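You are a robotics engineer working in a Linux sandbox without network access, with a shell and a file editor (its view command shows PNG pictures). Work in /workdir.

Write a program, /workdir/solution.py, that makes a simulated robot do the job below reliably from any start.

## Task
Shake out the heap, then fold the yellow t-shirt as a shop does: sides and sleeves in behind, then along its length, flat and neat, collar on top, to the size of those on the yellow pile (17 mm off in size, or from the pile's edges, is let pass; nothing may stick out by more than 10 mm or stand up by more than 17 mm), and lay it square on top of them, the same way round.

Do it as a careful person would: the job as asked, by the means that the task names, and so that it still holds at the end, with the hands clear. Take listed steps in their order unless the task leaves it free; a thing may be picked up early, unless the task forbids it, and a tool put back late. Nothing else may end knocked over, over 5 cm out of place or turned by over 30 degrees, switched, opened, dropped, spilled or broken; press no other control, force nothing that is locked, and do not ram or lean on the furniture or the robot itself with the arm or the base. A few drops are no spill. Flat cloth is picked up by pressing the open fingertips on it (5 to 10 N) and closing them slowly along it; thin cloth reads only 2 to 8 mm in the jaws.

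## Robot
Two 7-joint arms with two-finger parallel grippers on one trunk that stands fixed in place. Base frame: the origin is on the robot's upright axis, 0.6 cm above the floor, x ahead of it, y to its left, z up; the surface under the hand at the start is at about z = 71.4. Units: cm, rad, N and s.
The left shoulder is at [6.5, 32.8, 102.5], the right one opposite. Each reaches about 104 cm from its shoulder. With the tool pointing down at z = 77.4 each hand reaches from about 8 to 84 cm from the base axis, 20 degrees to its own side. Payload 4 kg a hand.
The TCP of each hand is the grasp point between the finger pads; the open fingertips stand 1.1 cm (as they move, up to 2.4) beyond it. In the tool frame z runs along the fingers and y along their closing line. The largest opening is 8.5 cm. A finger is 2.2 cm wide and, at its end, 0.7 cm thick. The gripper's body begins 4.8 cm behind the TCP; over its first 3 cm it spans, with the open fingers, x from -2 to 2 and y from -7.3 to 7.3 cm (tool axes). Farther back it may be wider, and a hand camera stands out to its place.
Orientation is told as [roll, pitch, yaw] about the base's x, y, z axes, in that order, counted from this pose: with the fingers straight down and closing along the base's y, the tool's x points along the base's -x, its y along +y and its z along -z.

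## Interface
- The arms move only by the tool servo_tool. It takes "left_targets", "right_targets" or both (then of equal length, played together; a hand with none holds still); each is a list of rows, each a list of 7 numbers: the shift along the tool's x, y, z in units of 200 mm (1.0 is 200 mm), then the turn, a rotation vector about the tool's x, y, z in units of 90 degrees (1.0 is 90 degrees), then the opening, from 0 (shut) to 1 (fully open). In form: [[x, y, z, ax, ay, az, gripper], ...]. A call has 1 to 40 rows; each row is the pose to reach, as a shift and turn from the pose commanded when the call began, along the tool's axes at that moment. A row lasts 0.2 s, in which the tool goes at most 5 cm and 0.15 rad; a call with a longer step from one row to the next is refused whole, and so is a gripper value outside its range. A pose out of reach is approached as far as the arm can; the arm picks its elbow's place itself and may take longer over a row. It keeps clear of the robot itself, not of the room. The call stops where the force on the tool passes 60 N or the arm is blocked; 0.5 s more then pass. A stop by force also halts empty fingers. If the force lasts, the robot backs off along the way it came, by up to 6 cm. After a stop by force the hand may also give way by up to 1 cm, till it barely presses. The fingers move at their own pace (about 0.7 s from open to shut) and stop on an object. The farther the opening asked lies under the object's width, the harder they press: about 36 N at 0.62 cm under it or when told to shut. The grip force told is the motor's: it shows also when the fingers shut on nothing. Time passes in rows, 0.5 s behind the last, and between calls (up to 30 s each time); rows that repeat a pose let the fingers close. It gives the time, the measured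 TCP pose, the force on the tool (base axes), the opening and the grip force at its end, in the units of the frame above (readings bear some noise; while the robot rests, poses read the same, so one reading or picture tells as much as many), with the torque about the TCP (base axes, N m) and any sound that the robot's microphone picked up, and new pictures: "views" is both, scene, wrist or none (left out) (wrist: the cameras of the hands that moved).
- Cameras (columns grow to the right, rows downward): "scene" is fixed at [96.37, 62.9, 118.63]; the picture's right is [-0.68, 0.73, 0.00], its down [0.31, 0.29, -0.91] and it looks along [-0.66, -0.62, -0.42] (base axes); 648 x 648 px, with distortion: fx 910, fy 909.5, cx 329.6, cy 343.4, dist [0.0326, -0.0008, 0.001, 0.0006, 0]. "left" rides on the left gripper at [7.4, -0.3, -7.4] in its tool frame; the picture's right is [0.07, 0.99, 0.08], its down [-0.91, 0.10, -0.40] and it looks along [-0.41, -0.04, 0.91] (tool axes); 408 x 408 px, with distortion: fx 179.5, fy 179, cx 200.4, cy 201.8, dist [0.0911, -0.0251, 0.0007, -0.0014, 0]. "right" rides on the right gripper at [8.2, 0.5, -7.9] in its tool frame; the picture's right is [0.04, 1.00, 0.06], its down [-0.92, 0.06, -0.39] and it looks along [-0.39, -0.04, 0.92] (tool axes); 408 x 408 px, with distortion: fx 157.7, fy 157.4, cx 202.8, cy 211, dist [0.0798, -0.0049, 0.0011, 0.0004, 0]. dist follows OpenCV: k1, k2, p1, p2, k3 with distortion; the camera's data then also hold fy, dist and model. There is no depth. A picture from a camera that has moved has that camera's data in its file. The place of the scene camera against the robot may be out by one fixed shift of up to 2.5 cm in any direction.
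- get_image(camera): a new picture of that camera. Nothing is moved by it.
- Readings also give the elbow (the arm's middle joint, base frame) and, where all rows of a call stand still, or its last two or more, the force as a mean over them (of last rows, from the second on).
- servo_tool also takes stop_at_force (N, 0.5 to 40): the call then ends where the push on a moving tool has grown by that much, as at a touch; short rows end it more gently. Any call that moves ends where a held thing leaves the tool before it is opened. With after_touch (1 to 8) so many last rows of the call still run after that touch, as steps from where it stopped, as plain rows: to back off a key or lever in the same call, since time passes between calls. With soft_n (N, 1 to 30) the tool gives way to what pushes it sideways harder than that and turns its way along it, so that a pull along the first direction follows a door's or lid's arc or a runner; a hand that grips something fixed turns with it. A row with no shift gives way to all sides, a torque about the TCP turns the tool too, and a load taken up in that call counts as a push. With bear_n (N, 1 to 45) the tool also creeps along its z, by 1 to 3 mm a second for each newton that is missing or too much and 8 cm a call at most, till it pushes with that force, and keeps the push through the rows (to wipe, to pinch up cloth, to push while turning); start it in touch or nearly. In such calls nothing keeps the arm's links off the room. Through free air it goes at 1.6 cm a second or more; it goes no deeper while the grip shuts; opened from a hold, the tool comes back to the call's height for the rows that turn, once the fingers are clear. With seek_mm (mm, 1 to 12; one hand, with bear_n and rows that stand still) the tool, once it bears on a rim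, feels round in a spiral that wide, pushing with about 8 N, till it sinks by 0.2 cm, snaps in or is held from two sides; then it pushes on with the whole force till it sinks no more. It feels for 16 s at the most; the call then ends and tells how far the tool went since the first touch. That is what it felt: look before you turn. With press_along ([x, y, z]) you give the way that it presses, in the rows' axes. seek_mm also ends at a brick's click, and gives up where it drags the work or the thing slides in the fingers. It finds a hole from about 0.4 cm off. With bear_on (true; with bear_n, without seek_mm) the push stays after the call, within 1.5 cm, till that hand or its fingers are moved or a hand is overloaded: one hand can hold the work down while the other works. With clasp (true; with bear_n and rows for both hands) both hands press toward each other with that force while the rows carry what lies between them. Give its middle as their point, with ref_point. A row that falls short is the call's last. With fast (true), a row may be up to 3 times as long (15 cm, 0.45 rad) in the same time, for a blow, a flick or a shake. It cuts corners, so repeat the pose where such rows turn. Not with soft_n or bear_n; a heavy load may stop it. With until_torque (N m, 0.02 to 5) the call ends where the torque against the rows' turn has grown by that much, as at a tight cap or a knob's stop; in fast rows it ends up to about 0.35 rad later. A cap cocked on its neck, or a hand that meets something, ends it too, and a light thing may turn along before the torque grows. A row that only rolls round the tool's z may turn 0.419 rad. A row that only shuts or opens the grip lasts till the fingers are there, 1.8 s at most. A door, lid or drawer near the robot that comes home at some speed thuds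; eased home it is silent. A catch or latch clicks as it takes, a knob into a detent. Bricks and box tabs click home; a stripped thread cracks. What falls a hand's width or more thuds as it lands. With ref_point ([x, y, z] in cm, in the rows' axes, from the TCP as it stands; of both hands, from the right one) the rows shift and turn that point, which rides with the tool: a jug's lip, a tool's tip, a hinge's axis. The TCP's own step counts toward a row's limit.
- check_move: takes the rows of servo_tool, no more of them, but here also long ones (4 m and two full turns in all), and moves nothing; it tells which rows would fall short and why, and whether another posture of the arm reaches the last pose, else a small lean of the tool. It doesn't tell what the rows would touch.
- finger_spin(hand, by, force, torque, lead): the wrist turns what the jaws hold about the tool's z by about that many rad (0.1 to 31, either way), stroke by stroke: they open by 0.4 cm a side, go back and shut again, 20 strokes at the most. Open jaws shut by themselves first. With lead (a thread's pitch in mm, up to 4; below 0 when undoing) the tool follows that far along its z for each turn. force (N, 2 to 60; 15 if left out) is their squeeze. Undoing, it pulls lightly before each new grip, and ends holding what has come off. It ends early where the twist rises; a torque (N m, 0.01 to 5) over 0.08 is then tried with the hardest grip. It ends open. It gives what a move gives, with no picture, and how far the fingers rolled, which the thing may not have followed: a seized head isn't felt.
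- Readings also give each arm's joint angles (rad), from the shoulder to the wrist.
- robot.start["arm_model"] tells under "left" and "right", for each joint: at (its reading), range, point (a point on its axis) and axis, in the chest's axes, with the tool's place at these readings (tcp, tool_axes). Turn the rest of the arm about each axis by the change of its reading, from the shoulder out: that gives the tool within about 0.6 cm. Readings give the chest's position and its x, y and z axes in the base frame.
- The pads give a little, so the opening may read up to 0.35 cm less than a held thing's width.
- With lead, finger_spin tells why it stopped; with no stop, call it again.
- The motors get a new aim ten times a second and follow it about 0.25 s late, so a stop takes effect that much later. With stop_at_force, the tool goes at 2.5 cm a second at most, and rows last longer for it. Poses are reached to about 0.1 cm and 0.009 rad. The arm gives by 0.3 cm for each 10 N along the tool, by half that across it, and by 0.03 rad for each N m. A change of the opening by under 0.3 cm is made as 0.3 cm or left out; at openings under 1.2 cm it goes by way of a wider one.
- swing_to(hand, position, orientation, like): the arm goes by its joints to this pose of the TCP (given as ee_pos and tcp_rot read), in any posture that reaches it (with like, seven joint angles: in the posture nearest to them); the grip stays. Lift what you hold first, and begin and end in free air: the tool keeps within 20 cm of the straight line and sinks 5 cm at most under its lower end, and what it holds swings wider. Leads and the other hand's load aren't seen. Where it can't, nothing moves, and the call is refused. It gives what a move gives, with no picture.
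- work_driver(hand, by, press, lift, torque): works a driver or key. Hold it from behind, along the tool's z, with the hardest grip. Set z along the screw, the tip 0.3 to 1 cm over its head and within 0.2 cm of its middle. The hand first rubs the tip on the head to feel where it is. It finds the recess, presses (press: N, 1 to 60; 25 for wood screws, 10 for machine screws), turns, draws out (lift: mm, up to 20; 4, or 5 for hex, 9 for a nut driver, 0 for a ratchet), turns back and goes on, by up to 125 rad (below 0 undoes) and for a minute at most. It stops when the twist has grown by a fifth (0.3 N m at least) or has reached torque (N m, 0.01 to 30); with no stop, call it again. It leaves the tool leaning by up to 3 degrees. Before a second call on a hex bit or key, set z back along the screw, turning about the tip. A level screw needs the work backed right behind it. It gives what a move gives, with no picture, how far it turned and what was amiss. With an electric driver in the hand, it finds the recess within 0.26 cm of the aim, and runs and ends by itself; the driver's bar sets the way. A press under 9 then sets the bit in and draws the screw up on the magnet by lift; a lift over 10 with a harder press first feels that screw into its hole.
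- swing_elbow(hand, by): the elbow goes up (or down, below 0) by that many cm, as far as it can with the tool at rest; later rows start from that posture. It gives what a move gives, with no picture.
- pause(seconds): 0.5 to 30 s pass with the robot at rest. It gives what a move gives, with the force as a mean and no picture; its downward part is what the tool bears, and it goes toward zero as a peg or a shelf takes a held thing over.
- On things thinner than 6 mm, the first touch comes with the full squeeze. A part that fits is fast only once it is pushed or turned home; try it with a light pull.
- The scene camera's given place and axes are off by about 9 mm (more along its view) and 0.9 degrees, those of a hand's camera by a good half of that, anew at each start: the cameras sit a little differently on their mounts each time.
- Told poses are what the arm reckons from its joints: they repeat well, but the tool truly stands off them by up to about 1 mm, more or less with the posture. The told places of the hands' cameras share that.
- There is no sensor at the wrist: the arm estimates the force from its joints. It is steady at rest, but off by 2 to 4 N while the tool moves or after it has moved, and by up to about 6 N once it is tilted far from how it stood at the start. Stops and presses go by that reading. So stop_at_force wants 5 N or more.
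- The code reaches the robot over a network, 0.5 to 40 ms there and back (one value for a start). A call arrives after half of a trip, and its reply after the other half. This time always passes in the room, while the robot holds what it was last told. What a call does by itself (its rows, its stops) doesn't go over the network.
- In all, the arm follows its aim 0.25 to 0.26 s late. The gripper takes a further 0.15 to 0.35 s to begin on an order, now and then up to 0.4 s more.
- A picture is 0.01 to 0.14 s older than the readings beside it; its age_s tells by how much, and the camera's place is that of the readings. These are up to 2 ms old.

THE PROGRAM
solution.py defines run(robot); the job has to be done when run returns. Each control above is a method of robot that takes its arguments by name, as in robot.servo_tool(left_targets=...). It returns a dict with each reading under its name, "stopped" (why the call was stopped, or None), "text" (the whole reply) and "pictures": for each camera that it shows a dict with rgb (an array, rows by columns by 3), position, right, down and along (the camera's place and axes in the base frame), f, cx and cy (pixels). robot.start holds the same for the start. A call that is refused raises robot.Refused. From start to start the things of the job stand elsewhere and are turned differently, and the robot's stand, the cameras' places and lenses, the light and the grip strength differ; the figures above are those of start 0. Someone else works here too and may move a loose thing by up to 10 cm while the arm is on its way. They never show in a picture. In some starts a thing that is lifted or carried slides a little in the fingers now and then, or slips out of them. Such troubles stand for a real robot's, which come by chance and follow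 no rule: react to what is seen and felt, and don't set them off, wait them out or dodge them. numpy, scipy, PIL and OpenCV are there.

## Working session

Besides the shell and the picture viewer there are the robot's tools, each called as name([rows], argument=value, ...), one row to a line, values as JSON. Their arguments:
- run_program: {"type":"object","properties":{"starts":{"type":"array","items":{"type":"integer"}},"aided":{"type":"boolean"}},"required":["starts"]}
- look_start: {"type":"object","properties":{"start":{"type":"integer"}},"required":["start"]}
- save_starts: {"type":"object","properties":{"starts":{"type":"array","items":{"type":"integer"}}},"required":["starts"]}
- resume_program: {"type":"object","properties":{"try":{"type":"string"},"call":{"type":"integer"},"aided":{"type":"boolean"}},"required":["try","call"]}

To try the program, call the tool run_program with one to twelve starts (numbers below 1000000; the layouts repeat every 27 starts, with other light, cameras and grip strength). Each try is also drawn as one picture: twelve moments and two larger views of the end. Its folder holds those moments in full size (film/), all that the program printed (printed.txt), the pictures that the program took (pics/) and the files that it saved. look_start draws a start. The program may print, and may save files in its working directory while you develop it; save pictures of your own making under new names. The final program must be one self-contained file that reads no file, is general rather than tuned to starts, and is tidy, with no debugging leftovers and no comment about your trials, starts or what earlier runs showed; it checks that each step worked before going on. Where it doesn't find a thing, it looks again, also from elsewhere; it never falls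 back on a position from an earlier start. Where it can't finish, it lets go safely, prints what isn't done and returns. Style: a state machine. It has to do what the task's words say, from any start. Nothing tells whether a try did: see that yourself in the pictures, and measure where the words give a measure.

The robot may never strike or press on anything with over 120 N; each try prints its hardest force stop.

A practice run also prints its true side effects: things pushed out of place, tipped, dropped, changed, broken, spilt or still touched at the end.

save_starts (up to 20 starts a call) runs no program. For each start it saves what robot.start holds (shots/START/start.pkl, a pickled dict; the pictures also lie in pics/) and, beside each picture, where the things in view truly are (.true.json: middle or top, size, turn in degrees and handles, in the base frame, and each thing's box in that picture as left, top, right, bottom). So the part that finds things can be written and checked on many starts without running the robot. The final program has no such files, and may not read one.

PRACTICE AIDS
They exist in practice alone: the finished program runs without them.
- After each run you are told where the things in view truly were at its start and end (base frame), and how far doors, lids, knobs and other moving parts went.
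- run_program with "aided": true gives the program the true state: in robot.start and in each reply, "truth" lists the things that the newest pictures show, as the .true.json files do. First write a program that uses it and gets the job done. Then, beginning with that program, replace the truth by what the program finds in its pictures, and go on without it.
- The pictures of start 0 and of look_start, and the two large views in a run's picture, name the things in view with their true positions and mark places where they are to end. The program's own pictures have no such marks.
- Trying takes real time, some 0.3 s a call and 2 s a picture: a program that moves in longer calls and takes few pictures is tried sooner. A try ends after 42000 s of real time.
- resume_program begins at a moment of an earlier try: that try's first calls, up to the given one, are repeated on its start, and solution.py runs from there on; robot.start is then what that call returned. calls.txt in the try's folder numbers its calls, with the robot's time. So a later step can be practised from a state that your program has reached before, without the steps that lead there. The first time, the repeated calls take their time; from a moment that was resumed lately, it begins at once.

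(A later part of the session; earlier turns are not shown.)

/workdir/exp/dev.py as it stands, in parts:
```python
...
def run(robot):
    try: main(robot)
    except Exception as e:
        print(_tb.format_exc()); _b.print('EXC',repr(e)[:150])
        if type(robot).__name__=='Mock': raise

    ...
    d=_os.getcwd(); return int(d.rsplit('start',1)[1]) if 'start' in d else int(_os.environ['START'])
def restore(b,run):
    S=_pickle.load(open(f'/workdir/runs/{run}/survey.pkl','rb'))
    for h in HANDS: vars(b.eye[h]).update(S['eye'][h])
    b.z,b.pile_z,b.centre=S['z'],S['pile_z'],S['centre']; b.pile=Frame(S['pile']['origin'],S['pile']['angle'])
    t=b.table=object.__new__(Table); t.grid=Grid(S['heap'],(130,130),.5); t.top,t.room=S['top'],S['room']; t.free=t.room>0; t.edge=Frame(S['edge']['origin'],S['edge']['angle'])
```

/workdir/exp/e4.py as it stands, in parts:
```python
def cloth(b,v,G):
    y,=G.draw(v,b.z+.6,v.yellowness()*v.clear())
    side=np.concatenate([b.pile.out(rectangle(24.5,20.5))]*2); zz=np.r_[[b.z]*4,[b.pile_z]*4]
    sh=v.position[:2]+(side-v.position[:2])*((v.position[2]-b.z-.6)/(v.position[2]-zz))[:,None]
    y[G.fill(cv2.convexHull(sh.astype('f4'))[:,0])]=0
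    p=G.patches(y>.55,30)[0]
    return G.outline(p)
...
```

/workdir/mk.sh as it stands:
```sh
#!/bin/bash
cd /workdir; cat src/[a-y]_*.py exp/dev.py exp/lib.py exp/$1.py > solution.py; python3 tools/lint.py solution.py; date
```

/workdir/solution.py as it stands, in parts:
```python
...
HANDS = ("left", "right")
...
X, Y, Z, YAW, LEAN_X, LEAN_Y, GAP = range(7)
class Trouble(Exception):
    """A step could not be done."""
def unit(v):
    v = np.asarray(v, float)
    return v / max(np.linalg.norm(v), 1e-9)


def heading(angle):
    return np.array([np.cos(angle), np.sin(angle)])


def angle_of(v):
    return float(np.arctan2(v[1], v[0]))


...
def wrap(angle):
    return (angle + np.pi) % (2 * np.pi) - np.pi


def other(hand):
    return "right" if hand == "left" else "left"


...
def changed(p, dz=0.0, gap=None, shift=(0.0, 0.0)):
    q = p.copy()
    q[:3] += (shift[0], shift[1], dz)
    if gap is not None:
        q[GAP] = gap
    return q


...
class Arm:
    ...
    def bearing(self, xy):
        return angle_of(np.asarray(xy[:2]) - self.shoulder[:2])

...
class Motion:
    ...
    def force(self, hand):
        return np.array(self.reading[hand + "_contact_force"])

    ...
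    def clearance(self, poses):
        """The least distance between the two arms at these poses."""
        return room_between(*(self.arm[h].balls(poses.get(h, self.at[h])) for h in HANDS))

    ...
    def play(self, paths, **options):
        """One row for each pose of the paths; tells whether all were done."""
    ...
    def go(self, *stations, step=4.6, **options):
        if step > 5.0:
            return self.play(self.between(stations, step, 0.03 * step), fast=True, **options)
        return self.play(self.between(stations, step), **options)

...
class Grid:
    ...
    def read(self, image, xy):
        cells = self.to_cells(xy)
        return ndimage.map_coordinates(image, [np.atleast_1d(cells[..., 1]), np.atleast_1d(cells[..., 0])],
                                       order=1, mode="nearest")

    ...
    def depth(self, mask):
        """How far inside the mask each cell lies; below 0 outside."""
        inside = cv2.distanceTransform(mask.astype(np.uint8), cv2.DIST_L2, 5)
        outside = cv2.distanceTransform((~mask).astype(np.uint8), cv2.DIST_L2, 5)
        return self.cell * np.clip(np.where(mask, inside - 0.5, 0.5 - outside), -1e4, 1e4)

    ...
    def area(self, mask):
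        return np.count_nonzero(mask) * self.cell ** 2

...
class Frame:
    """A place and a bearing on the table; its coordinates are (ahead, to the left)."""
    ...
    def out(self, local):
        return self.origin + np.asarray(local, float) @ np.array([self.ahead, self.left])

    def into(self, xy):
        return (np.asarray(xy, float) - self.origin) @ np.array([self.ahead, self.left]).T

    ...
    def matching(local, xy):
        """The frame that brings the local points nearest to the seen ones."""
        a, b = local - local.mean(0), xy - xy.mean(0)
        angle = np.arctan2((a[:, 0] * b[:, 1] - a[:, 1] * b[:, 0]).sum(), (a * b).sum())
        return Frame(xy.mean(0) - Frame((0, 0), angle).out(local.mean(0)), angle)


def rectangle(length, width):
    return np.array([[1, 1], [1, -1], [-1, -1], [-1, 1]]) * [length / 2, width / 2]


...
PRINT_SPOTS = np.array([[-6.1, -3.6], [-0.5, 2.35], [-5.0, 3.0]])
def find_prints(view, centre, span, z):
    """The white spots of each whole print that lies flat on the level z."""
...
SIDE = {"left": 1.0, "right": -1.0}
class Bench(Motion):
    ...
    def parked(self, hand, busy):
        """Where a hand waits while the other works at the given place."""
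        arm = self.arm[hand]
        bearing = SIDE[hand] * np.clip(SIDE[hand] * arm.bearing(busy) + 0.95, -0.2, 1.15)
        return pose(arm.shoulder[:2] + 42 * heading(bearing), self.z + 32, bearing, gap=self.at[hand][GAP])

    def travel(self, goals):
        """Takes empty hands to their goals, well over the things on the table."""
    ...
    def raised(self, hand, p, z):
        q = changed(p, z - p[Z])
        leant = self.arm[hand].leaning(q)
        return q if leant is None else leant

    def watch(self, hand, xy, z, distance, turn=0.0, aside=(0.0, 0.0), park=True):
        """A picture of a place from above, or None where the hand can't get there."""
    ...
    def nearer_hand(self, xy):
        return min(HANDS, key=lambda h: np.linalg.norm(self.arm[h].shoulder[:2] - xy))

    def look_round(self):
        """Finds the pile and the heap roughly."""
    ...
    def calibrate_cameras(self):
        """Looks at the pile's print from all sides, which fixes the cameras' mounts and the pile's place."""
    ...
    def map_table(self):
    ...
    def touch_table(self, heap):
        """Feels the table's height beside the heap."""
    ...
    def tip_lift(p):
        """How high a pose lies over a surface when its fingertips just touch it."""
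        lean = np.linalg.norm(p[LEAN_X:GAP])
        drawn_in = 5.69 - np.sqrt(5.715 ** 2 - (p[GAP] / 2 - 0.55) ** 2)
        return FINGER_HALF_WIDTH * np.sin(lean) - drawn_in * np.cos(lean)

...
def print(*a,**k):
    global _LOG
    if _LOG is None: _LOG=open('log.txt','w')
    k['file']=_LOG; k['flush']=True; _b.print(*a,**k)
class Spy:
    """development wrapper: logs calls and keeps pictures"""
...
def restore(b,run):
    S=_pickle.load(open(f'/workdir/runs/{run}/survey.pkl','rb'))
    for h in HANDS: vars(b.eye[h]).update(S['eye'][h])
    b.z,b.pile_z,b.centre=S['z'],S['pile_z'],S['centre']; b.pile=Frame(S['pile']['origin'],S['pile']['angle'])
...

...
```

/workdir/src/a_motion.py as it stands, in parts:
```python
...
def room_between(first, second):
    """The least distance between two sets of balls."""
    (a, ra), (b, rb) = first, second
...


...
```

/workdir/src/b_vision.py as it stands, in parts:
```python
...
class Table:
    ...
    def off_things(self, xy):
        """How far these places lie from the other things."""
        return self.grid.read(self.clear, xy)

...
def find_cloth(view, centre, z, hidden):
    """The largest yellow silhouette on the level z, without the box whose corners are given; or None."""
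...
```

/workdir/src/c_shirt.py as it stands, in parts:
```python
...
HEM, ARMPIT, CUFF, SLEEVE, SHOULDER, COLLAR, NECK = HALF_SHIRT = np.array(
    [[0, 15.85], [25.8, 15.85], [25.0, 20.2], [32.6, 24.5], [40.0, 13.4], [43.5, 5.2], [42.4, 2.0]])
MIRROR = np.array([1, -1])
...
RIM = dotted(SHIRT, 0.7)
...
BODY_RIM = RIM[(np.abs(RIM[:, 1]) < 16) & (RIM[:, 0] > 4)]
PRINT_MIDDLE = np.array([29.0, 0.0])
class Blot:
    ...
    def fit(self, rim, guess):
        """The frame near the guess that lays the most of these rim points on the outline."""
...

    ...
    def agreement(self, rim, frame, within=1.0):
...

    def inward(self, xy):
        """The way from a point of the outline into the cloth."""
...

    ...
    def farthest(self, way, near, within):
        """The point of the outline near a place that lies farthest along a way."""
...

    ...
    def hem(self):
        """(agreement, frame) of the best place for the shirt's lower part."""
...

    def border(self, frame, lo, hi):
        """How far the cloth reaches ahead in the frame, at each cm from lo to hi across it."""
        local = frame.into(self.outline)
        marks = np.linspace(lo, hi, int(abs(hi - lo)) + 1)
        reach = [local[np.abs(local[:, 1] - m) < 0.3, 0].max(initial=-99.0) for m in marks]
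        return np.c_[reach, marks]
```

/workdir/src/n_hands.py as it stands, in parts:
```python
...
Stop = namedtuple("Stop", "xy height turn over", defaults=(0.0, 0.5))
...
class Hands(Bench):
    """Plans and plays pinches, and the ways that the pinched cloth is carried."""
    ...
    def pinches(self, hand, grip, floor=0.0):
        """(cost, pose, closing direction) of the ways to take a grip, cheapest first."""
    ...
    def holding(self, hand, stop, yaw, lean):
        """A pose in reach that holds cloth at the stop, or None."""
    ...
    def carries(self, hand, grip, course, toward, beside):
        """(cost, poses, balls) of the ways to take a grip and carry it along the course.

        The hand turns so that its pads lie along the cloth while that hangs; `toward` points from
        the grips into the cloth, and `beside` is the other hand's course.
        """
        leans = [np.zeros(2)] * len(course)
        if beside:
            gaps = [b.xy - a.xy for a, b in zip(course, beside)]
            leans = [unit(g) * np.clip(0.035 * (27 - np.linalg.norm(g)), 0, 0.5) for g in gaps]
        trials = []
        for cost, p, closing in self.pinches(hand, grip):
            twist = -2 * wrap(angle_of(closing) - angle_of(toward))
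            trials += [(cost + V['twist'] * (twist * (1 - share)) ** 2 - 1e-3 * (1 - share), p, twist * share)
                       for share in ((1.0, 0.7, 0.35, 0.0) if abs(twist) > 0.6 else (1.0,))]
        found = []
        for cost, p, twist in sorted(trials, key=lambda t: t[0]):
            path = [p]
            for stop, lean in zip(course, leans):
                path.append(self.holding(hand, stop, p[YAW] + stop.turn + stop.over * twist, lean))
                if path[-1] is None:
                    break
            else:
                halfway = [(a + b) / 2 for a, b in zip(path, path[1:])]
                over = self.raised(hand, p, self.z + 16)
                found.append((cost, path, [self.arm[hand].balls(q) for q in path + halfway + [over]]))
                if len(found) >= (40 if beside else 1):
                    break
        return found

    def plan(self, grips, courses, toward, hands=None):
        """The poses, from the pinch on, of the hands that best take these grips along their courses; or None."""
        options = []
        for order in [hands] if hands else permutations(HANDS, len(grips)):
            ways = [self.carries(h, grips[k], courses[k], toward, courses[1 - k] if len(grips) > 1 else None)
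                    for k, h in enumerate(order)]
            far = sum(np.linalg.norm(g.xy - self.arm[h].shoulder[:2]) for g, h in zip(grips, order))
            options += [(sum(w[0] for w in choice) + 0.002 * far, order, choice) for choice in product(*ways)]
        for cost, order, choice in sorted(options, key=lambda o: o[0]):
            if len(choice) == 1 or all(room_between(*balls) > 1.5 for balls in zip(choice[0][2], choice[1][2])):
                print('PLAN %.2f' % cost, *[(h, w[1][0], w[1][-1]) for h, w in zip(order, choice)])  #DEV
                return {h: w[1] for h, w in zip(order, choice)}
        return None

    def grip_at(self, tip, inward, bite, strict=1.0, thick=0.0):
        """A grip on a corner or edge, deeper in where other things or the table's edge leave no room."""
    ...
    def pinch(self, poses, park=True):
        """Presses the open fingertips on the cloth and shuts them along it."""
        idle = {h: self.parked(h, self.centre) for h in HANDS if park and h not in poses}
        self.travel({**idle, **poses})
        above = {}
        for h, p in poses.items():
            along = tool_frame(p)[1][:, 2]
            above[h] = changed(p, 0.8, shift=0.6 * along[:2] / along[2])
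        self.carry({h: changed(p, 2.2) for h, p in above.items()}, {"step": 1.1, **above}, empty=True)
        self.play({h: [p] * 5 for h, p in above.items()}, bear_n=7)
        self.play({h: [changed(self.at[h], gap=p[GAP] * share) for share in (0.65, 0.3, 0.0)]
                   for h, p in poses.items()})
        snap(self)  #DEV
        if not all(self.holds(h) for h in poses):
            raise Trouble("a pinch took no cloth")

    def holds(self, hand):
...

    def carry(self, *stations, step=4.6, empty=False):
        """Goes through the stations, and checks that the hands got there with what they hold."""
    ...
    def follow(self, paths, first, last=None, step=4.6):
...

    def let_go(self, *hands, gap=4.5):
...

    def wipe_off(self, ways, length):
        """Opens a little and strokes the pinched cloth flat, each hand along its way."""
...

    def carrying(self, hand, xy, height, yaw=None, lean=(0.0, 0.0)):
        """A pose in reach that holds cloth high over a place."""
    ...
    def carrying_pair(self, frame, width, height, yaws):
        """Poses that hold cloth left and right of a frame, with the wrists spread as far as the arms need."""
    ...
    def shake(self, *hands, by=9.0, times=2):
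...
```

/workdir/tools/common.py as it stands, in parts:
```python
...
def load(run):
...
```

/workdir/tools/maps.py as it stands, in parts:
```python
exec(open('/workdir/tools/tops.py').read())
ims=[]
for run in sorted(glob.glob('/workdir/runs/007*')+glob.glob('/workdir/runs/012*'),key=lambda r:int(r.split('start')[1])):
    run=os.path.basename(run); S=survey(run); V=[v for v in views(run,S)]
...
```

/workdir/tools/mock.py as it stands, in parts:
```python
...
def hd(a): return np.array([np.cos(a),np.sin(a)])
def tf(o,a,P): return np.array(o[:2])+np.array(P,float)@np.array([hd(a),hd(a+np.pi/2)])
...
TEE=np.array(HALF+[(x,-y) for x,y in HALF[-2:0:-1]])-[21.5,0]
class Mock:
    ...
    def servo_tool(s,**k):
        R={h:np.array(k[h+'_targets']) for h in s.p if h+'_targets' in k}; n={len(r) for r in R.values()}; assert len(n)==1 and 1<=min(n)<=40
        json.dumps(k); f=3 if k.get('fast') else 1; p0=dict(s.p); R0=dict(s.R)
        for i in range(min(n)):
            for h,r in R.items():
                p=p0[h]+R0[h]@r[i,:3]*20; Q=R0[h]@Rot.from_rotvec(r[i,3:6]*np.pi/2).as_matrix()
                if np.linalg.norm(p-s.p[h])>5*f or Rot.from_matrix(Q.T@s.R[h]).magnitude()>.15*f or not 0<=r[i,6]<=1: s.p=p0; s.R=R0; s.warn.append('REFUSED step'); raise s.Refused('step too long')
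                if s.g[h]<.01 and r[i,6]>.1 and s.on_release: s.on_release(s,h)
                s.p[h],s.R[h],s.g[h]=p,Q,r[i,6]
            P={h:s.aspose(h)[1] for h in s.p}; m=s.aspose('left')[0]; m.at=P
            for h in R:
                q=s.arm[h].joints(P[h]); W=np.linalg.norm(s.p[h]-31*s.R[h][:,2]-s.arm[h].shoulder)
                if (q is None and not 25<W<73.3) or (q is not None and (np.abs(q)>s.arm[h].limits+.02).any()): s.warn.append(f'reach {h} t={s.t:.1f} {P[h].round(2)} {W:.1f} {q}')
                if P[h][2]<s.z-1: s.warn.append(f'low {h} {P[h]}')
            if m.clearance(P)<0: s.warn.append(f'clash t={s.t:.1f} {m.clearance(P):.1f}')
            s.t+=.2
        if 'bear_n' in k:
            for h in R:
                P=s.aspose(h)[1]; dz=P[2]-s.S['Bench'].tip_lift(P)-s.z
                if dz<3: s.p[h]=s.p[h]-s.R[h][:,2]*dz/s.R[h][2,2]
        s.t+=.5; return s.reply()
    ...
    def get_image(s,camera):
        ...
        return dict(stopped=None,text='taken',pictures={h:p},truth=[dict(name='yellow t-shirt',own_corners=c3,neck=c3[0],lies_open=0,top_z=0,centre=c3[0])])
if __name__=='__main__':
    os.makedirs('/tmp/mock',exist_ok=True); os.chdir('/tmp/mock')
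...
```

```bash
cd /workdir && python3 - <<'EOF'
p='src/c_shirt.py'; s=open(p).read()
s=s[:s.index('\n    def border(')]
s+='''
    def corner(self, frame, local):
        """(tip, way inward) of the square corner near a place of the frame, whose middle line runs through the cloth."""
        outward = unit(np.sign(local - frame.into(self.middle) * [1, 0]) @ np.array([frame.ahead, frame.left]))
        near = frame.out(local)
        points = self.outline[np.argsort(np.linalg.norm(self.outline - near, axis=1))[:int(7 / self.grid.cell)]]
        reach = points @ outward
        tip = points[reach > reach.max() - 0.5].mean(0)
        return tip + (reach.max() - tip @ outward) * outward, -outward

    def box(self, angle):
        """(frame on the middle, length, width) of a nearly rectangular silhouette that lies about that way."""
        for _ in range(3):
            frame = Frame(self.middle, angle)
            x, y = frame.into(self.outline).T
            flank = (x > x.min() + 0.15 * np.ptp(x)) & (x < x.max() - 0.15 * np.ptp(x))
            left, right = (np.polyfit(x[flank & side], y[flank & side], 1) for side in (y > 0, y < 0))
            slope, offset = (left + right) / 2
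            angle += np.arctan(slope)
        return Frame(frame.out(((x.min() + x.max()) / 2, offset)), angle), np.ptp(x), left[1] - right[1]
'''
open(p,'w').write(s)

p='src/n_hands.py'; s=open(p).read()
s=s.replace("V['twist'] * (twist * (1 - share)) ** 2 - 1e-3 * (1 - share)","V['twist'] * (twist * (1 - share)) ** 2 + 0.03 * (twist * share) ** 2")
s=s.replace('''                return {h: w[1] for h, w in zip(order, choice)}''','''                self.grips = dict(zip(order, grips))  #DEV
                return {h: w[1] for h, w in zip(order, choice)}''')
s=s.replace('''        self.play({h: [changed(self.at[h], gap=p[GAP] * share) for share in (0.65, 0.3, 0.0)]
                   for h, p in poses.items()})
''','''        if V['still'] and park and len(poses) > 1:
            self.play({h: [changed(self.at[h], gap=p[GAP] * share, shift=V['still'] * (1 - share) * (self.grips[h].xy - p[:2])) for share in (0.8, 0.6, 0.4, 0.2, 0.0)]
                       for h, p in poses.items()})
        else:
            self.play({h: [changed(self.at[h], gap=p[GAP] * share) for share in (0.65, 0.3, 0.0)]
                       for h, p in poses.items()})
''')
open(p,'w').write(s)
EOF
cat > src/s_states.py <<'EOF'


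# ---------------------------------------------------------------- the job

FOLDED_LENGTH, FOLDED_WIDTH = 22.2, 18.5
MOST_LOOKS = 24


def blend(a, b, share, turn):
    """The frame that share of the way from a to b, which differ by that turn."""
    return Frame(a.origin + share * (b.origin - a.origin), a.angle + share * turn)


def arc(xy, crease, land):
    """The course that folds a held point over a crease (a frame on it that points the way of the fold)."""
    radius = -crease.into(xy)[0]
    return [Stop(xy + crease.ahead * radius * (t + (1 - np.cos(np.pi * t)) / 2),
                 np.sin(np.pi * t) * (V['rise'] * radius + 0.3) + land * t, over=t) for t in np.arange(1, 7) / 6]


class Folding(Hands):
    """The state machine. Each state is a method that gives the next state, or None at the end."""

    def __init__(self, robot):
        super().__init__(robot)
        self.place = None         # where the shirt is to lie flat, front down
        self.blot = None          # the cloth as last seen
        self.shirt = None         # the shirt's own frame as last seen
        self.laid = []            # where the hands last laid it down
        self.sides = []           # the sides that are still to be folded in
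        self.shaken = False
        self.looks = 0

    def work(self, state=None):
        state = state or self.survey
        while state:
            mark(self, state)  #DEV
            try:
                state = state()
            except (Trouble, self.robot.Refused) as trouble:
                print(f"{state.__name__}: {trouble}")
                if state in (self.survey, self.sort_out):
                    return False
                state = self.recover
        return True

    # -- seeing the cloth

    def look(self, xy=None, distance=52.0, height=0.3, hand=None, park=True):
        xy = self.place.out((21, 0)) if xy is None else xy
        pile = np.c_[np.tile(self.pile.out(rectangle(24, 20)), (2, 1)), [self.z] * 4 + [self.pile_z] * 4]
        near = self.nearer_hand(xy)
        for h, farther in ((hand, 0), (hand, 8)) if hand else ((near, 0), (other(near), 0), (near, 10)):
            turn = np.clip(wrap(self.table.edge.angle - self.arm[h].bearing(xy)), -0.6, 0.6)
            view = self.watch(h, xy, self.z, distance + farther, turn, (-0.04, 0), park)
            self.blot = view and find_cloth(view, self.centre, self.z + height, pile)
            if self.blot:
                if park: snap(self)  #DEV
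                return self.blot
        raise Trouble("the shirt wasn't seen")

    def is_face_up(self, flat):
        """Whether the front of the shirt's lower part faces up; a guess where that can't be seen."""
        ink = self.blot.grid.area(self.blot.inked)
        if ink < 0.6:
            return not flat
        return ink > 30 and np.linalg.norm(self.shirt.into(self.blot.grid.middle(self.blot.inked)) - PRINT_MIDDLE) < 6

    # -- states

    def survey(self):
        self.look_round()
        self.calibrate_cameras()
        heap = self.map_table()
        self.touch_table(heap)
        self.place = self.choose_place()
        save_survey(self, heap)  #DEV
        return self.sort_out

    def choose_place(self):
        """The best place for the flat shirt: collar at the near edge, clear of things, hem in reach."""
        edge = self.table.edge

        def cost(place):
            rim = self.table.off_things(place.out(RIM))
            reach = max(np.linalg.norm(place.out((2, -8 * SIDE[h])) - self.arm[h].shoulder[:2]) for h in HANDS)
            ledge = edge.into(place.out([[41.6, 9.3], [41.6, -9.3]]))[:, 0].min()
            return (2 * max(0, 3 - rim[RIM[:, 0] > 20].min()) + max(0, 4 - rim[RIM[:, 0] < 20].min())
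                    + 0.05 * max(0, reach - 88) ** 2 + 1.5 * max(0, 2 - ledge) ** 2
                    + 20 * wrap(place.angle + np.pi - edge.angle) ** 2)

        middle = edge.into(self.centre)[1]
        return min((Frame(edge.out((v, middle + u)), edge.angle + np.pi + turn) for v, u, turn
                    in product(np.arange(41, 47, 0.5), np.arange(-12, 12.1, 0.5), np.arange(-0.2, 0.21, 0.1))), key=cost)

    def sort_out(self):
        """Looks how the shirt lies, and picks what brings it nearer to lying flat on its front."""
        self.looks += 1
        if self.looks > V['looks']:
            raise Trouble("the shirt wouldn't come to lie neatly")
        blot = self.look()
        agreement, self.shirt = blot.hem()
        print('SEEN area %.0f hem %.2f ink %.1f' % (blot.area, agreement, blot.grid.area(blot.inked)))  #DEV
        if self.shaken and agreement > 0.72:
            body = blot.fit(BODY_RIM, self.shirt)
            flat = blot.agreement(BODY_RIM, body) > 0.78
            self.face_up = self.is_face_up(flat)
            rolled = body.into(self.shirt.origin)[0]
            print('   flat %.2f up %s rolled %.1f off' % (blot.agreement(BODY_RIM, body), self.face_up, rolled), self.place.into(body.origin), np.degrees(wrap(body.angle - self.place.angle)))  #DEV
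            if flat and not self.face_up and rolled < V['rolled'] and abs(wrap(body.angle - self.place.angle)) < 0.3 \
                    and np.linalg.norm(body.origin - self.place.origin) < 6:
                self.shirt, self.sides = body, [1, -1]
                return self.fold_side
            return self.lift_by_hem
        return self.lift_by_tips if self.shaken and blot.area > 600 else self.shake_out

    def shake_out(self):
        """Shakes the shirt from one hand, then from its lowest end, and takes the end that is lowest then."""
        blot = self.blot
        tip = blot.outline[np.argmax(np.linalg.norm(blot.outline - blot.middle, axis=1)
                                     + 3 * np.minimum(self.table.grid.read(self.table.room, blot.outline), 6))]
        hand = self.nearer_hand(tip)
        self.take_end(hand, tip, park=True)
        self.trail(hand)
        self.let_go(hand)
        self.go({hand: self.parked(hand, self.centre), other(hand): self.raised(other(hand), self.at[other(hand)], self.z + 20)}, step=9)
        self.trail(other(hand))
        self.shaken = True
        return self.spread

    def take_end(self, hand, tip, park=False):
        grip = self.grip_at(tip, self.blot.inward(tip), 3.0, strict=0.3)
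        for _, p, _ in self.pinches(hand, grip):
            if park or self.clearance({hand: p}) > 2:
                return self.pinch({hand: p}, park)
        raise Trouble("the shirt's end can't be reached")

    def trail(self, hand):
        """Shakes the held shirt, trails it over the table, and takes its last end with the other hand."""
        line = Frame(self.place.out((22, 0)), self.table.edge.angle + SIDE[hand] * np.pi / 2)
        self.carry({hand: self.raised(hand, self.at[hand], self.z + 22)},
                   {hand: self.carrying(hand, line.out((-12, 0)), 58)}, step=9)
        self.shake(hand)
        self.carry({hand: self.carrying(hand, line.out((-14, 0)), 50)},
                   {hand: self.carrying(hand, line.out((23, 0)), 17)}, step=6)
        outline = self.look(line.out((-8, 0)), 38, 0.6, other(hand), park=False).outline
        away = outline - self.at[hand][:2]
        self.take_end(other(hand), outline[np.argmax(np.linalg.norm(away, axis=1) * (away @ line.ahead < 0))])

    def lift_by_tips(self):
        """Takes two far corners, other than the pair that it was laid down by."""
        tips = self.blot.tips(2.15)
        fresh = [all(np.linalg.norm(tip - xy) > 9 for xy in self.laid) for tip in tips]
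        pairs = [(np.linalg.norm(tips[a] - tips[b]), a, b) for a, b in combinations(range(len(tips)), 2)
                 if fresh[a] or fresh[b]]
        for distance, *pair in sorted(pairs, reverse=True)[:3]:
            ends = sorted((tips[k] for k in pair), key=lambda tip: -tip @ self.table.edge.left)
            grips = [self.grip_at(tip, self.blot.inward(tip), 2.6, strict=0.5) for tip in ends]
            turn = wrap(angle_of(self.table.edge.left) - angle_of(ends[0] - ends[1]))
            paths = distance > 34 and self.plan(grips, [[Stop(g.xy, 20, turn, 0)] for g in grips],
                                                self.table.edge.ahead, HANDS)
            if paths:
                self.pinch({h: path[0] for h, path in paths.items()})
                return self.spread
        return self.shake_out

    def spread(self):
        """Stretches and shakes the shirt between both hands, and draws it over the near edge onto the table."""
        span = (self.at["left"] - self.at["right"])[:3]
        start = Frame((self.at["left"] + self.at["right"]) / 2, angle_of(span) - np.pi / 2)
        edge = self.table.edge
        lane = Frame(edge.out((0, edge.into(self.place.out((22, 0)))[1])), edge.angle)
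        turn, width = wrap(edge.angle - start.angle), np.linalg.norm(span) - 3
        yaws = {h: self.at[h][YAW] for h in HANDS}

        def station(ahead, height, share=1.0, narrower=0.0):
            frame = blend(start, Frame(lane.out((ahead, 0)), 0), share, turn)
            return self.carrying_pair(frame, width - narrower, height, {h: yaws[h] + share * turn for h in HANDS})

        self.carry(*[station(6, 20 + 28 * share, share) for share in np.linspace(0, 1, 4)], step=8)
        self.shake(*HANDS)
        while width < 52 and (self.force("right") - self.force("left"))[:2] @ edge.left < 8:
            width += 2
            self.carry(station(6, 48))
        width -= 2
        print('WIDTH', width)  #DEV
        self.carry(station(6, 48))
        self.shake(*HANDS)
        narrower = next((n for n in range(12) if self.table.off_things(
            lane.out([[33, s * (width - n) / 2] for s in (1, -1)])).min() > 3), 12)
        self.carry(station(-6, 44), station(-3, 12), station(26, 10), station(33, 4, narrower=narrower))
        self.laid = [self.at[h][:2] for h in HANDS]
        self.let_go(*HANDS)
        return self.sort_out

    def hem_plan(self, hem, corners, goal, over, by_edge):
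        """Paths that take the shirt by its hem's corners and lay it in the goal, turned over or not."""
        grips = [self.grip_at(*corner, V['bite'], strict=V['strict']) for corner in corners]
        way = -1 if over else 1
        turn = wrap(angle_of(way * goal.ahead) - hem.angle)
        if abs(turn) > 2.3:
            return None
        inset = V['bite'] / np.sqrt(2)
        back = self.table.edge.into(goal.origin)[0]
        laying = ([(back - 6, 48), (back + 5, 44), (back + 3, 12), (back / 2, 9)] if by_edge else [(32, 48), (32, 40), (18, 22)])
        laying = [(*s, 0.5) for s in laying] + [(inset + 5, 5, 0.2 + 0.6 * over), (inset, V['land'], over)]
        frames = [Frame(goal.out((x, 0)), hem.angle + turn) for x, _, _ in laying]
        start = Frame(hem.out((9, 0)), hem.angle)
        courses = []
        for side in (1, -1):
            held = (0, side * (HEM[1] - inset + V['taut']))
            courses.append([Stop(blend(start, frames[0], share, turn).out(held), height, share * turn)
                            for share, height in ((0, 16), (0.25, 32), (0.6, 44))]
                           + [Stop(frame.out(held), height, turn, part)
                              for frame, (_, height, part) in zip(frames, laying)])
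        return self.plan(grips, courses, hem.ahead)

    def lift_by_hem(self):
        """Lays the shirt on its front in its place; or sideways first, where the hands have to change corners."""
        corners = [self.blot.corner(self.shirt, HEM * m) for m in (1, MIRROR)]
        goal = self.place
        paths = self.hem_plan(self.shirt, corners, goal, self.face_up, True)
        sign = SIDE[self.nearer_hand(self.centre)]
        for turn in sign * np.array([-1.4, -1.6, -1.2, -1.8, 1.4, 1.6, 1.2]):
            if not paths:
                goal = Frame(self.place.out((22, 0)) - 15 * heading(self.place.angle + turn), self.place.angle + turn)
                later = [(goal.out(HEM * m), unit(goal.out((1, -1) * m) - goal.origin)) for m in (np.ones(2), MIRROR)]
                paths = (self.hem_plan(goal, later, self.place, False, True)
                         and self.hem_plan(self.shirt, corners, goal, self.face_up, False))
                print('SIDEWAYS', turn, bool(paths))  #DEV
        if not paths:
            return self.lift_by_tips
        self.pinch({h: path[0] for h, path in paths.items()})
        self.follow(paths, 1, 5, step=8)
        if V['shake']: self.shake(*HANDS)
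        self.follow(paths, 5)
        self.laid = [self.at[h][:2] for h in HANDS]
        self.wipe_off({h: unit(np.sign(goal.into(self.at[h][:2])[1]) * goal.left - goal.ahead) for h in HANDS}, V['wipe'])
        return self.sort_out

    def fold(self, grips, crease, land, together=True):
        """Folds the gripped cloth over a crease, with a hand for each grip; tells whether the arms can."""
        paths = self.plan(grips, [arc(g.xy, crease, land) for g in grips], crease.ahead)
        if paths:
            self.pinch({h: path[0] for h, path in paths.items()})
            self.follow(paths, 1, 4, step=3.0)
            self.follow(paths, 4, step=3.0)
            self.wipe_off({h: 2 * (g.inward @ crease.ahead) * crease.ahead - g.inward for h, g in zip(paths, grips)}, V['wipe'])
        return bool(paths)

    def fold_side(self):
        """Folds one side with its sleeve onto the shirt's back."""
        side = self.sides.pop()
        shirt, blot, flip = self.shirt, self.blot, np.array([1, side])
        crease = Frame(shirt.out((0, side * (FOLDED_WIDTH / 2 + 0.6))), angle_of(-side * shirt.left))
        cuff = blot.farthest(side * shirt.left, shirt.out(SLEEVE * flip), 7)
        grips = [self.grip_at(*blot.corner(shirt, HEM * flip), V['bite'], strict=V['strict']),
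                 self.grip_at(cuff, blot.inward(cuff), V['bite'] + 0.3, strict=0.5)]
        if not (V['both'] and self.fold(grips, crease, V['land'] + 0.3) or all(self.fold([g], crease, V['land'] + 0.3) for g in grips)):
            raise Trouble("a side is out of reach")
        blot = self.look(height=0.6)
        rim = RIM[np.all([s * RIM[:, 1] < 7 for s in (1, -1) if s not in self.sides], 0) & (np.abs(RIM[:, 1]) < 16)]
        if self.sides:
            self.shirt = blot.fit(rim, shirt)
        print('SIDE moved', shirt.into(self.shirt.origin), np.degrees(self.shirt.angle - shirt.angle), blot.agreement(rim, self.shirt), profile(blot, self.shirt, (2, 10, 20, 30, 38)))  #DEV
        return self.fold_side if self.sides else self.fold_length

    def fold_length(self):
        """Folds the hem onto the shoulders."""
        strip, length, width = self.blot.box(self.shirt.angle)
        print('STRIP', length, width)  #DEV
        if abs(width - FOLDED_WIDTH) > 5 or length < 38:
            raise Trouble("the sides don't lie neatly")
        crease = Frame(strip.out((length / 2 - FOLDED_LENGTH - 0.8, 0)), strip.angle)
        grips = [self.grip_at(*self.blot.corner(strip, (-length / 2, s * width / 2)), V['bite2'], V['strict'], 0.3) for s in (1, -1)]
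        if not self.fold(grips, crease, V['land'] + 0.9):
            raise Trouble("the hem is out of reach")
        self.shirt = strip
        return self.stack

    def find_pile(self):
        for hand, distance in ((self.nearer_hand(self.pile.origin), 34), ("left", 50), ("right", 50)):
            view = self.watch(hand, self.pile.origin, self.pile_z, distance)
            for spots in find_prints(view, self.pile.origin, 70, self.pile_z) if view else []:
                seen = Frame.matching(PRINT_SPOTS, spots)
                if np.abs(self.pile.out(PRINT_SPOTS) - spots).max() > 0.6:
                    self.pile = seen
                return
        raise Trouble("the pile wasn't seen")

    def stack(self):
        """Takes the folded shirt by the corners of one end, and lays it over onto the pile."""
        self.find_pile()
        blot = self.look(self.shirt.out((10, 0)), 38, 1.2)
        packet, length, width = blot.box(self.shirt.angle + np.pi)
        print('PACKET', length, width, profile(blot, packet, (-8, -4, 0, 4, 8)))  #DEV
        if abs(width - FOLDED_WIDTH) > 5 or abs(length - FOLDED_LENGTH) > 5:
            raise Trouble("the fold isn't neat")
        way = V['end']
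        grips = [self.grip_at(*blot.corner(packet, (-way * (length / 2 - 1), s * width / 2)), V['bite4'], 1.0, V['thick']) for s in (1, -1)]
        turn, top = wrap(self.pile.angle - packet.angle), self.pile_z - self.z
        courses = []
        for grip in grips:
            x, y = packet.into(grip.xy)
            courses.append([Stop(packet.out((x + way * ahead, y)), height, 0, over)
                            for ahead, height, over in ((3, 7, 0.2), (10, 16, 0.4), (17, 25, 0.5))]
                           + [Stop(self.pile.out((way * ahead, y)), top + height, turn, over)
                              for ahead, height, over in ((-15, 22, 0.5), (-15, 16.5, 0.5), (-3, 12, 0.65),
                                                          (4, 6, 0.85), (-way * x, V['land'] + 0.9, 1.0))])
        paths = self.plan(grips, courses, way * packet.ahead)
        if not paths:
            raise Trouble("the pile is out of reach")
        self.pinch({h: path[0] for h, path in paths.items()})
        self.follow(paths, 1, 4, step=3.0)
        self.follow(paths, 4, 7, step=3.5)
        self.follow(paths, 7, step=2.0)
        self.wipe_off({h: unit(way * self.pile.ahead + s * self.pile.left) for h, s in zip(paths, (1, -1))}, V['wipe4'])
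        return self.check

    def check(self):
        view = self.watch(self.nearer_hand(self.pile.origin), self.pile.origin, self.pile_z, 34)
        snap(self)  #DEV
        blot = find_cloth(view, self.pile.origin, self.pile_z + 1.0, None)
        top, length, width = blot.box(self.pile.angle)
        print('RESULT', self.pile.into(top.origin), np.degrees(top.angle - self.pile.angle), length, width)  #DEV
        return None

    def recover(self):
        """Brings what the hands still hold over the middle of the table, and lets it go there."""
        if V['stop']: return None  #DEV
        hands = [h for h in HANDS if self.holds(h)]
        if hands:
            self.go({h: self.raised(h, self.at[h], max(self.at[h][Z], self.z + 25)) for h in HANDS})
            hand = hands[0]
            self.let_go(other(hand))
            self.travel({other(hand): self.parked(other(hand), self.centre)})
            self.go({hand: self.carrying(hand, self.centre, 55)}, {hand: self.carrying(hand, self.centre, 10)}, step=7)
        self.let_go(*HANDS)
        return self.sort_out
EOF
cat > exp/lib.py <<'EOF'

V=dict(twist=.25,still=0,open=2.5,rise=.8,looks=7,rolled=4.5,bite=2.3,strict=.6,land=.8,taut=0,shake=1,wipe=2.0,both=1,bite2=3.0,bite4=4.0,thick=.7,end=1,wipe4=2.0,stop=0)
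def is_mock(b): return type(b.robot._r).__name__=='Mock'
def snap(b):
    if not is_mock(b): b.robot.get_image(camera='scene')
def profile(B,F,xs):
    o=F.into(B.outline); return [(x,round(float(o[abs(o[:,0]-x)<1,1].min()),1),round(float(o[abs(o[:,0]-x)<1,1].max()),1)) for x in xs if (abs(o[:,0]-x)<1).any()]
def save_survey(b,heap):
    E=b.table.edge
    print('centre',b.centre,E.into(b.centre),'z',b.z,'pile',b.pile.origin,np.degrees(b.pile.angle),b.pile_z,'place',E.into(b.place.origin),np.degrees(wrap(b.place.angle-np.pi-E.angle)))
    _pickle.dump(dict(z=b.z,pile_z=b.pile_z,pile=vars(b.pile),centre=b.centre,eye={h:vars(e) for h,e in b.eye.items()},edge=vars(E),heap=heap,top=b.table.top,room=b.table.room),open('survey.pkl','wb'))
def mark(b,state):
    print('STATE',state.__name__,b.robot.n)
    if state.__name__=='fold_side' and V['stop']==0: V['stop']=1
    _pickle.dump(dict(state=state.__name__,shirt=b.shirt and (b.shirt.origin,b.shirt.angle),laid=b.laid,sides=b.sides,shaken=b.shaken),open(f's{b.robot.n:03d}.pkl','wb'))
    if is_mock(b): b.robot._r.state(b,state.__name__)
def resumed(robot,run,call,sv=None):
    b=Folding(Spy(robot)); restore(b,sv or run); t=b.table
    t.clear=t.grid.depth(t.free|(t.edge.into(t.grid.points)[...,0]<2.5)); b.place=b.choose_place()
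    _os.system(f'cp /workdir/runs/{sv or run}/survey.pkl .')
    S=_pickle.load(open(f'/workdir/runs/{run}/s{call:03d}.pkl','rb')) if call else dict(state='sort_out',shirt=None,laid=[],sides=[],shaken=True)
    b.shirt=S['shirt'] and Frame(*S['shirt']); b.laid,b.sides,b.shaken=S['laid'],S['sides'],S['shaken']
    if S['state'] not in('sort_out','stack','check'): b.look()
    return b,getattr(b,S['state'])
EOF
cat > exp/f1.py <<'EOF'
def main(robot):
    Folding(Spy(robot)).work()
EOF
python3 - <<'EOF'
p='/workdir/tools/mock.py'; s=open(p).read()
s=s.replace("dz=P[2]-s.S['Bench'].tip_lift(P)-s.z","dz=s.S['fingertips'](P)[:,2].min()-s.z")
s=s[:s.index("if __name__=='__main__':")]
s+='''    def state(s,b,name):
        last=getattr(s,'last',None); s.last=name; s.trace=getattr(s,'trace',[])+[name]; a=s.L['edge'][2]
        tips={h:(s.p[h]+2.4*s.R[h][:,2])[:2] for h in s.p}; mid=(tips['left']+tips['right'])/2
        if last=='spread':
            T=TEE.copy(); T[:,0]=np.minimum(T[:,0],10); s.cloth=[tf(mid-9*hd(a),a,T)]; s.face=None; s.lifts=0
        if last=='lift_by_hem' and name=='sort_out':
            d=b.laid[0]-b.laid[1]; an=np.arctan2(d[1],d[0])+np.pi/2; mid=(b.laid[0]+b.laid[1])/2
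            if hd(an)@(b.centre-mid)<0: an+=np.pi
            s.lifts+=1; s.pose=(mid+19.9*hd(an),an); s.flat(*s.pose,face=s.lifts==1); s.T=TEE.copy()
        def later(T):
            s.T=T
            def rel(s,h): s.cloth=[tf(*s.pose,s.T)]
            s.on_release=rel
        s.on_release=None
        if name=='fold_side':
            T=s.T.copy(); k=b.sides[-1]; T[T[:,1]==13.4*k,0]=20.1; T[:,1]=k*np.minimum(k*T[:,1],9.25); later(T)
        if name=='fold_length':
            T=s.T.copy(); T[:,0]=np.maximum(T[:,0],-.2); later(T)
        if name=='check': s.cloth=[]
def one(st):
    d=f'/tmp/mock/{st}'; os.system(f'rm -rf {d}'); os.makedirs(d); os.chdir(d); os.environ['START']=str(st)
    S=runpy.run_path('/workdir/solution.py'); m=Mock(st,S); t0=time.time()
    try: S['run'](m)
    except Exception as e:
        import traceback; m.warn.insert(0,traceback.format_exc()[-700:])
    L=open('log.txt').read().split('\\n')
    return ' '.join([str(st),'t=%.0f cpu=%.0f'%(m.t,time.time()-t0),m.trace[-1],str(len(m.trace))]+[l[5:9] if l[0]=='P' else l for l in L if l.startswith(('PLAN','SIDEW')) or (': ' in l and l[0]!=' ')])+''.join('\\n    '+w[:700] for w in m.warn[::max(1,len(m.warn)//2)][:3])
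if __name__=='__main__':
    import multiprocessing as mp
    with mp.Pool(min(os.cpu_count(),8)) as P:
        for r in P.imap(one,list(map(int,sys.argv[1:]))): print(r,flush=True)
'''
open(p,'w').write(s)
EOF
nproc; ./mk.sh f1 && OMP_NUM_THREADS=1 python3 tools/mock.py 0 5 12 20
```

```text
2
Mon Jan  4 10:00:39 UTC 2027
0 t=222 cpu=21 sort_out 23 0.39 1.52 SIDEWAYS 1.4 False 1.40 SIDEWAYS 1.6 False 1.68 SIDEWAYS 1.2 False SIDEWAYS 1.8 False 1.40 SIDEWAYS -1.4 False SIDEWAYS -1.6 False 1.52 SIDEWAYS -1.2 False 1.09 0.39 1.52 SIDEWAYS 1.4 False 1.40 SIDEWAYS 1.6 False 1.68 SIDEWAYS 1.2 False SIDEWAYS 1.8 False 1.40 SIDEWAYS -1.4 False SIDEWAYS -1.6 False 1.52 SIDEWAYS -1.2 False 1.09 0.39 1.52 SIDEWAYS 1.4 False 1.40 SIDEWAYS 1.6 False 1.68 SIDEWAYS 1.2 False SIDEWAYS 1.8 False 1.40 SIDEWAYS -1.4 False SIDEWAYS -1.6 False 1.52 SIDEWAYS -1.2 False 1.09 sort_out: the shirt wouldn't come to lie neatly
5 t=234 cpu=21 sort_out 23 0.38 0.94 SIDEWAYS 1.4 False 1.00 SIDEWAYS 1.6 False 0.76 SIDEWAYS 1.2 False 0.98 SIDEWAYS 1.8 False SIDEWAYS -1.4 False SIDEWAYS -1.6 False 2.26 SIDEWAYS -1.2 False 1.99 0.38 0.94 SIDEWAYS 1.4 False 1.00 SIDEWAYS 1.6 False 0.76 SIDEWAYS 1.2 False 0.98 SIDEWAYS 1.8 False SIDEWAYS -1.4 False SIDEWAYS -1.6 False 2.26 SIDEWAYS -1.2 False 2.11 0.38 0.94 SIDEWAYS 1.4 False 1.00 SIDEWAYS 1.6 False 0.76 SIDEWAYS 1.2 False 0.98 SIDEWAYS 1.8 False SIDEWAYS -1.4 False SIDEWAYS -1.6 False 2.26 SIDEWAYS -1.2 False 2.11 sort_out: the shirt wouldn't come to lie neatly
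12 t=226 cpu=15 sort_out 23 0.40 SIDEWAYS -1.4 False SIDEWAYS -1.6 False 0.58 SIDEWAYS -1.2 False SIDEWAYS -1.8 False SIDEWAYS 1.4 False SIDEWAYS 1.6 False SIDEWAYS 1.2 False 1.56 0.40 SIDEWAYS -1.4 False SIDEWAYS -1.6 False 0.58 SIDEWAYS -1.2 False SIDEWAYS -1.8 False SIDEWAYS 1.4 False SIDEWAYS 1.6 False SIDEWAYS 1.2 False 1.56 0.40 SIDEWAYS -1.4 False SIDEWAYS -1.6 False 0.58 SIDEWAYS -1.2 False SIDEWAYS -1.8 False SIDEWAYS 1.4 False SIDEWAYS 1.6 False SIDEWAYS 1.2 False 1.55 sort_out: the shirt wouldn't come to lie neatly
20 t=234 cpu=5 sort_out 17 0.39 0.92 0.92 0.92 0.92 0.92 sort_out: the shirt wouldn't come to lie neatly
```

```bash
cd /workdir && cat > tools/harn.py <<'EOF'
exec(open('/workdir/tools/tops.py').read())
import pickle as _pickle, os as _os
src=open('/workdir/exp/dev.py').read(); exec(src[src.index('def restore'):]); exec(open('/workdir/exp/lib.py').read())
RUNS={int(r.split('start')[1]):os.path.basename(r) for r in glob.glob('/workdir/runs/007*')+glob.glob('/workdir/runs/012*')}
def bench(run):
    class R: start=pickle.load(open(f'/workdir/shots/{int(run.split("start")[1])%27}/start.pkl','rb'))
    b=Folding(R); restore(b,run); t=b.table
    t.clear=t.grid.depth(t.free|(t.edge.into(t.grid.points)[...,0]<2.5)); b.place=b.choose_place()
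    for h in HANDS: b.at[h]=b.parked(h,b.centre)
    return b
EOF
cat > /tmp/x.py <<'EOF'
exec(open('/workdir/tools/harn.py').read())
say=print; print=lambda *a,**k:None
oc=Hands.carries
def car(s,h,g,c,t,bs):
    r=oc(s,h,g,c,t,bs); s.last.append((h[0],len(s.pinches(h,g)),len(r),''.join('.' if s.holding(h,st,s.arm[h].bearing(st.xy),(0,0)) is not None else 'x' for st in c))); return r
Hands.carries=car
for st in (0,12,5):
    b=bench(RUNS[st]); E=b.table.edge; say(st,E.into(b.place.origin),wrap(b.place.angle-np.pi-E.angle))
    for turn in (-1.6,-1.2,1.2):
        goal=Frame(b.place.out((22,0))-15*heading(b.place.angle+turn),b.place.angle+turn)
        C=lambda F:[(F.out(HEM*m),unit(F.out((1,-1)*m)-F.origin)) for m in (np.ones(2),MIRROR)]
        b.last=[]; r=b.hem_plan(b.place,C(b.place),goal,True,False); say(turn,'first',bool(r),b.last)
        b.last=[]; r=b.hem_plan(goal,C(goal),b.place,False,True); say(turn,'second',bool(r),b.last)
EOF
python3 /tmp/x.py; grep -v '^   #' /tmp/mock/20/log.txt | grep -v truth | head -20
```

```text
0 [44.   -9.86] 0.10000000000000009
-1.6 first False [('l', 4, 7, '........'), ('r', 2, 8, '........'), ('r', 9, 14, '........'), ('l', 10, 29, '........')]
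-1.6 second False [('l', 57, 40, '.........'), ('r', 16, 31, '.........'), ('r', 60, 40, '.........'), ('l', 8, 13, '.........')]
-1.2 first False [('l', 4, 7, '........'), ('r', 2, 8, '........'), ('r', 9, 10, '........'), ('l', 10, 28, '........')]
-1.2 second True [('l', 40, 40, '.........'), ('r', 8, 16, '.........'), ('r', 57, 40, '.........'), ('l', 8, 19, '.........')]
1.2 first False [('l', 4, 12, '........'), ('r', 2, 2, '........'), ('r', 9, 27, '........'), ('l', 10, 12, '........')]
1.2 second True [('l', 9, 21, '.........'), ('r', 20, 40, '.........'), ('r', 4, 13, '.........'), ('l', 54, 40, '.........')]
12 [43.  -9.9] 0.0
-1.6 first False [('l', 15, 22, '........'), ('r', 0, 0, '........'), ('r', 2, 0, '...xx...'), ('l', 24, 40, '........')]
-1.6 second False [('l', 57, 40, '.........'), ('r', 5, 0, '.......xx'), ('r', 54, 40, '.........'), ('l', 33, 40, '.........')]
-1.2 first False [('l', 15, 20, '........'), ('r', 0, 0, '........'), ('r', 2, 0, '...x....'), ('l', 24, 40, '........')]
-1.2 second True [('l', 54, 40, '.........'), ('r', 3, 0, '.......xx'), ('r', 48, 40, '.........'), ('l', 23, 40, '.........')]
1.2 first False [('l', 15, 40, '........'), ('r', 0, 0, '.......x'), ('r', 2, 7, '........'), ('l', 24, 33, '........')]
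1.2 second False [('l', 33, 40, '.........'), ('r', 5, 0, '.......xx'), ('r', 0, 0, '.........'), ('l', 57, 40, '.........')]
5 [43.   -2.05] 0.0
-1.6 first True [('l', 0, 0, '........'), ('r', 10, 21, '........'), ('r', 48, 40, '........'), ('l', 2, 8, '........')]
-1.6 second False [('l', 46, 40, '........x'), ('r', 57, 40, '.........'), ('r', 57, 40, '.........'), ('l', 3, 6, '.........')]
-1.2 first False [('l', 0, 0, '........'), ('r', 10, 18, '........'), ('r', 48, 40, '........'), ('l', 2, 8, '........')]
-1.2 second True [('l', 26, 33, '........x'), ('r', 44, 40, '.........'), ('r', 57, 40, '.........'), ('l', 2, 5, '.........')]
1.2 first False [('l', 0, 0, '........'), ('r', 10, 16, '........'), ('r', 48, 40, '........'), ('l', 2, 2, '........')]
1.2 second True [('l', 3, 5, '........x'), ('r', 42, 40, '.........'), ('r', 18, 40, '.........'), ('l', 41, 40, '.........')]
STATE survey 0
centre [58.73 35.87] [23.44 -6.67] z 72.11850063468444 pile [70.07  4.76] -8.148759681150135 75.74230751083002 place [43.   -7.17] 0.0
STATE sort_out 51
SEEN area 259 hem 0.00 ink 0.0
STATE shake_out 54
STATE spread 80
WIDTH 40.90219835398181
STATE sort_out 88
SEEN area 1094 hem 1.00 ink 0.0
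   flat 0.68 up True rolled 10.6 off [51.18 -0.09] 179.86898982719683
STATE lift_by_hem 91
PLAN 0.39 ('left', array([35.15, 45.09, 72.02,  1.04,  0.  ,  0.  ,  3.5 ]), array([72.61, 53.69, 72.94,  2.61,  0.  ,  0.  ,  0.  ])) ('right', array([42.55, 15.76, 72.02,  2.35,  0.  ,  0.  ,  3.5 ]), array([79.81, 26.17, 74.12,  1.3 ,  0.59,  0.47,  0.  ]))
STATE sort_out 100
SEEN area 1320 hem 1.00 ink 68.0
   flat 1.00 up False rolled 4.9 off [0.16 0.01] -0.03086125886332839
STATE lift_by_hem 103
PLAN 0.92 ('right', array([76.26, 23.96, 72.7 ,  1.04,  0.33,  0.56,  3.5 ]), array([79.81, 26.17, 73.99,  1.04,  0.59,  0.47,  0.  ])) ('left', array([68.58, 53.92, 72.02, -0.53,  0.  , -0.  ,  3.5 ]), array([72.61, 53.69, 72.94, -0.53,  0.  ,  0.  ,  0.  ]))
STATE sort_out 112
SEEN area 1320 hem 1.00 ink 0.0
   flat 1.00 up False rolled 4.9 off [0.16 0.01] -0.02853318980850511
```

```bash
cd /workdir && cat > /tmp/x.py <<'EOF'
exec(open('/workdir/tools/harn.py').read())
say=print; print=lambda *a,**k:None
oc=Hands.carries
def car(s,h,g,c,t,bs):
    r=oc(s,h,g,c,t,bs); s.last.append((h,r)); return r
Hands.carries=car
def rep(b):
    for (h,A),(_,B) in (b.last[:2],b.last[2:]):
        if A and B:
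            c=max(([room_between(*x) for x in zip(a[2],bb[2])] for a in A for bb in B),key=min); say('      ',h,np.round(c[:len(A[0][1])]),round(c[-1]))
for st in (0,8):
    b=bench(RUNS[st]); E=b.table.edge; say(st,E.into(b.place.origin),wrap(b.place.angle-np.pi-E.angle),[E.into(b.arm[h].shoulder[:2])-[0,E.into(b.place.origin)[1]] for h in HANDS])
    for turn in (-1.6,-1.2,1.2):
        goal=Frame(b.place.out((22,0))-15*heading(b.place.angle+turn),b.place.angle+turn)
        C=lambda F:[(F.out(HEM*m),unit(F.out((1,-1)*m)-F.origin)) for m in (np.ones(2),MIRROR)]
        b.last=[]; r=b.hem_plan(b.place,C(b.place),goal,True,False); say(turn,'first',bool(r)); rep(b)
        b.last=[]; r=b.hem_plan(goal,C(goal),b.place,False,True); say(turn,'second',bool(r)); rep(b)
EOF
python3 /tmp/x.py
```

```text
0 [44.   -9.86] 0.10000000000000009 [array([-40.44,  20.58]), array([-34.6 , -45.16])]
-1.6 first False
       left [-5. -7. -7. -6. -2. -3. -1.  2.  3.] -5
       right [19. 13. 13.  8.  0.  1.  4.  0. -1.] 19
-1.6 second False
       left [  1.   1.  -7.  -6.  -8.  -9. -11.  -8.  -6.  -5.] 0
       right [ 4.  1.  8. 10. 11. 10. 10. 10. 12. 14.] 4
-1.2 first False
       left [-5. -7. -8. -8.  5.  3.  7.  9. 10.] -5
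       right [19. 13. 12.  8. -2. -2. -5. -7. -7.] 19
-1.2 second True
       left [ -5.  -7.  -7.  -5.  -8.  -9. -11.  -8.  -6.  -6.] -3
       right [18.  9. 11. 12. 13. 12. 12. 12. 14. 15.] 18
1.2 first False
       left [-4. -7. -6. -5.  4.  3.  9.  9.  7.] -6
       right [20. 13. 12.  8. -2. -3. -6. -8. -6.] 20
1.2 second True
       left [ -5.  -9.  -8.  -7.  -8.  -9. -11.  -8.  -6.  -6.] -3
       right [17. 11. 13. 14. 14. 14. 14. 14. 16. 18.] 18
8 [43.    1.02] 0.0 [array([-34.3 ,   9.79]), array([-41.05, -55.87])]
-1.6 first False
-1.6 second False
       right [-3. -5.  4. 12. 14. 12. 11. 12. 15. 16.] -5
-1.2 first False
       right [22. 14. 13.  7.  0. -2. -2. -4. -5.] 22
-1.2 second True
       right [14.  3.  8. 10. 11.  8.  8.  9. 15. 16.] 14
1.2 first False
       right [24. 13. 13. 10. -2. -5. -7. -3.  1.] 24
1.2 second False
```

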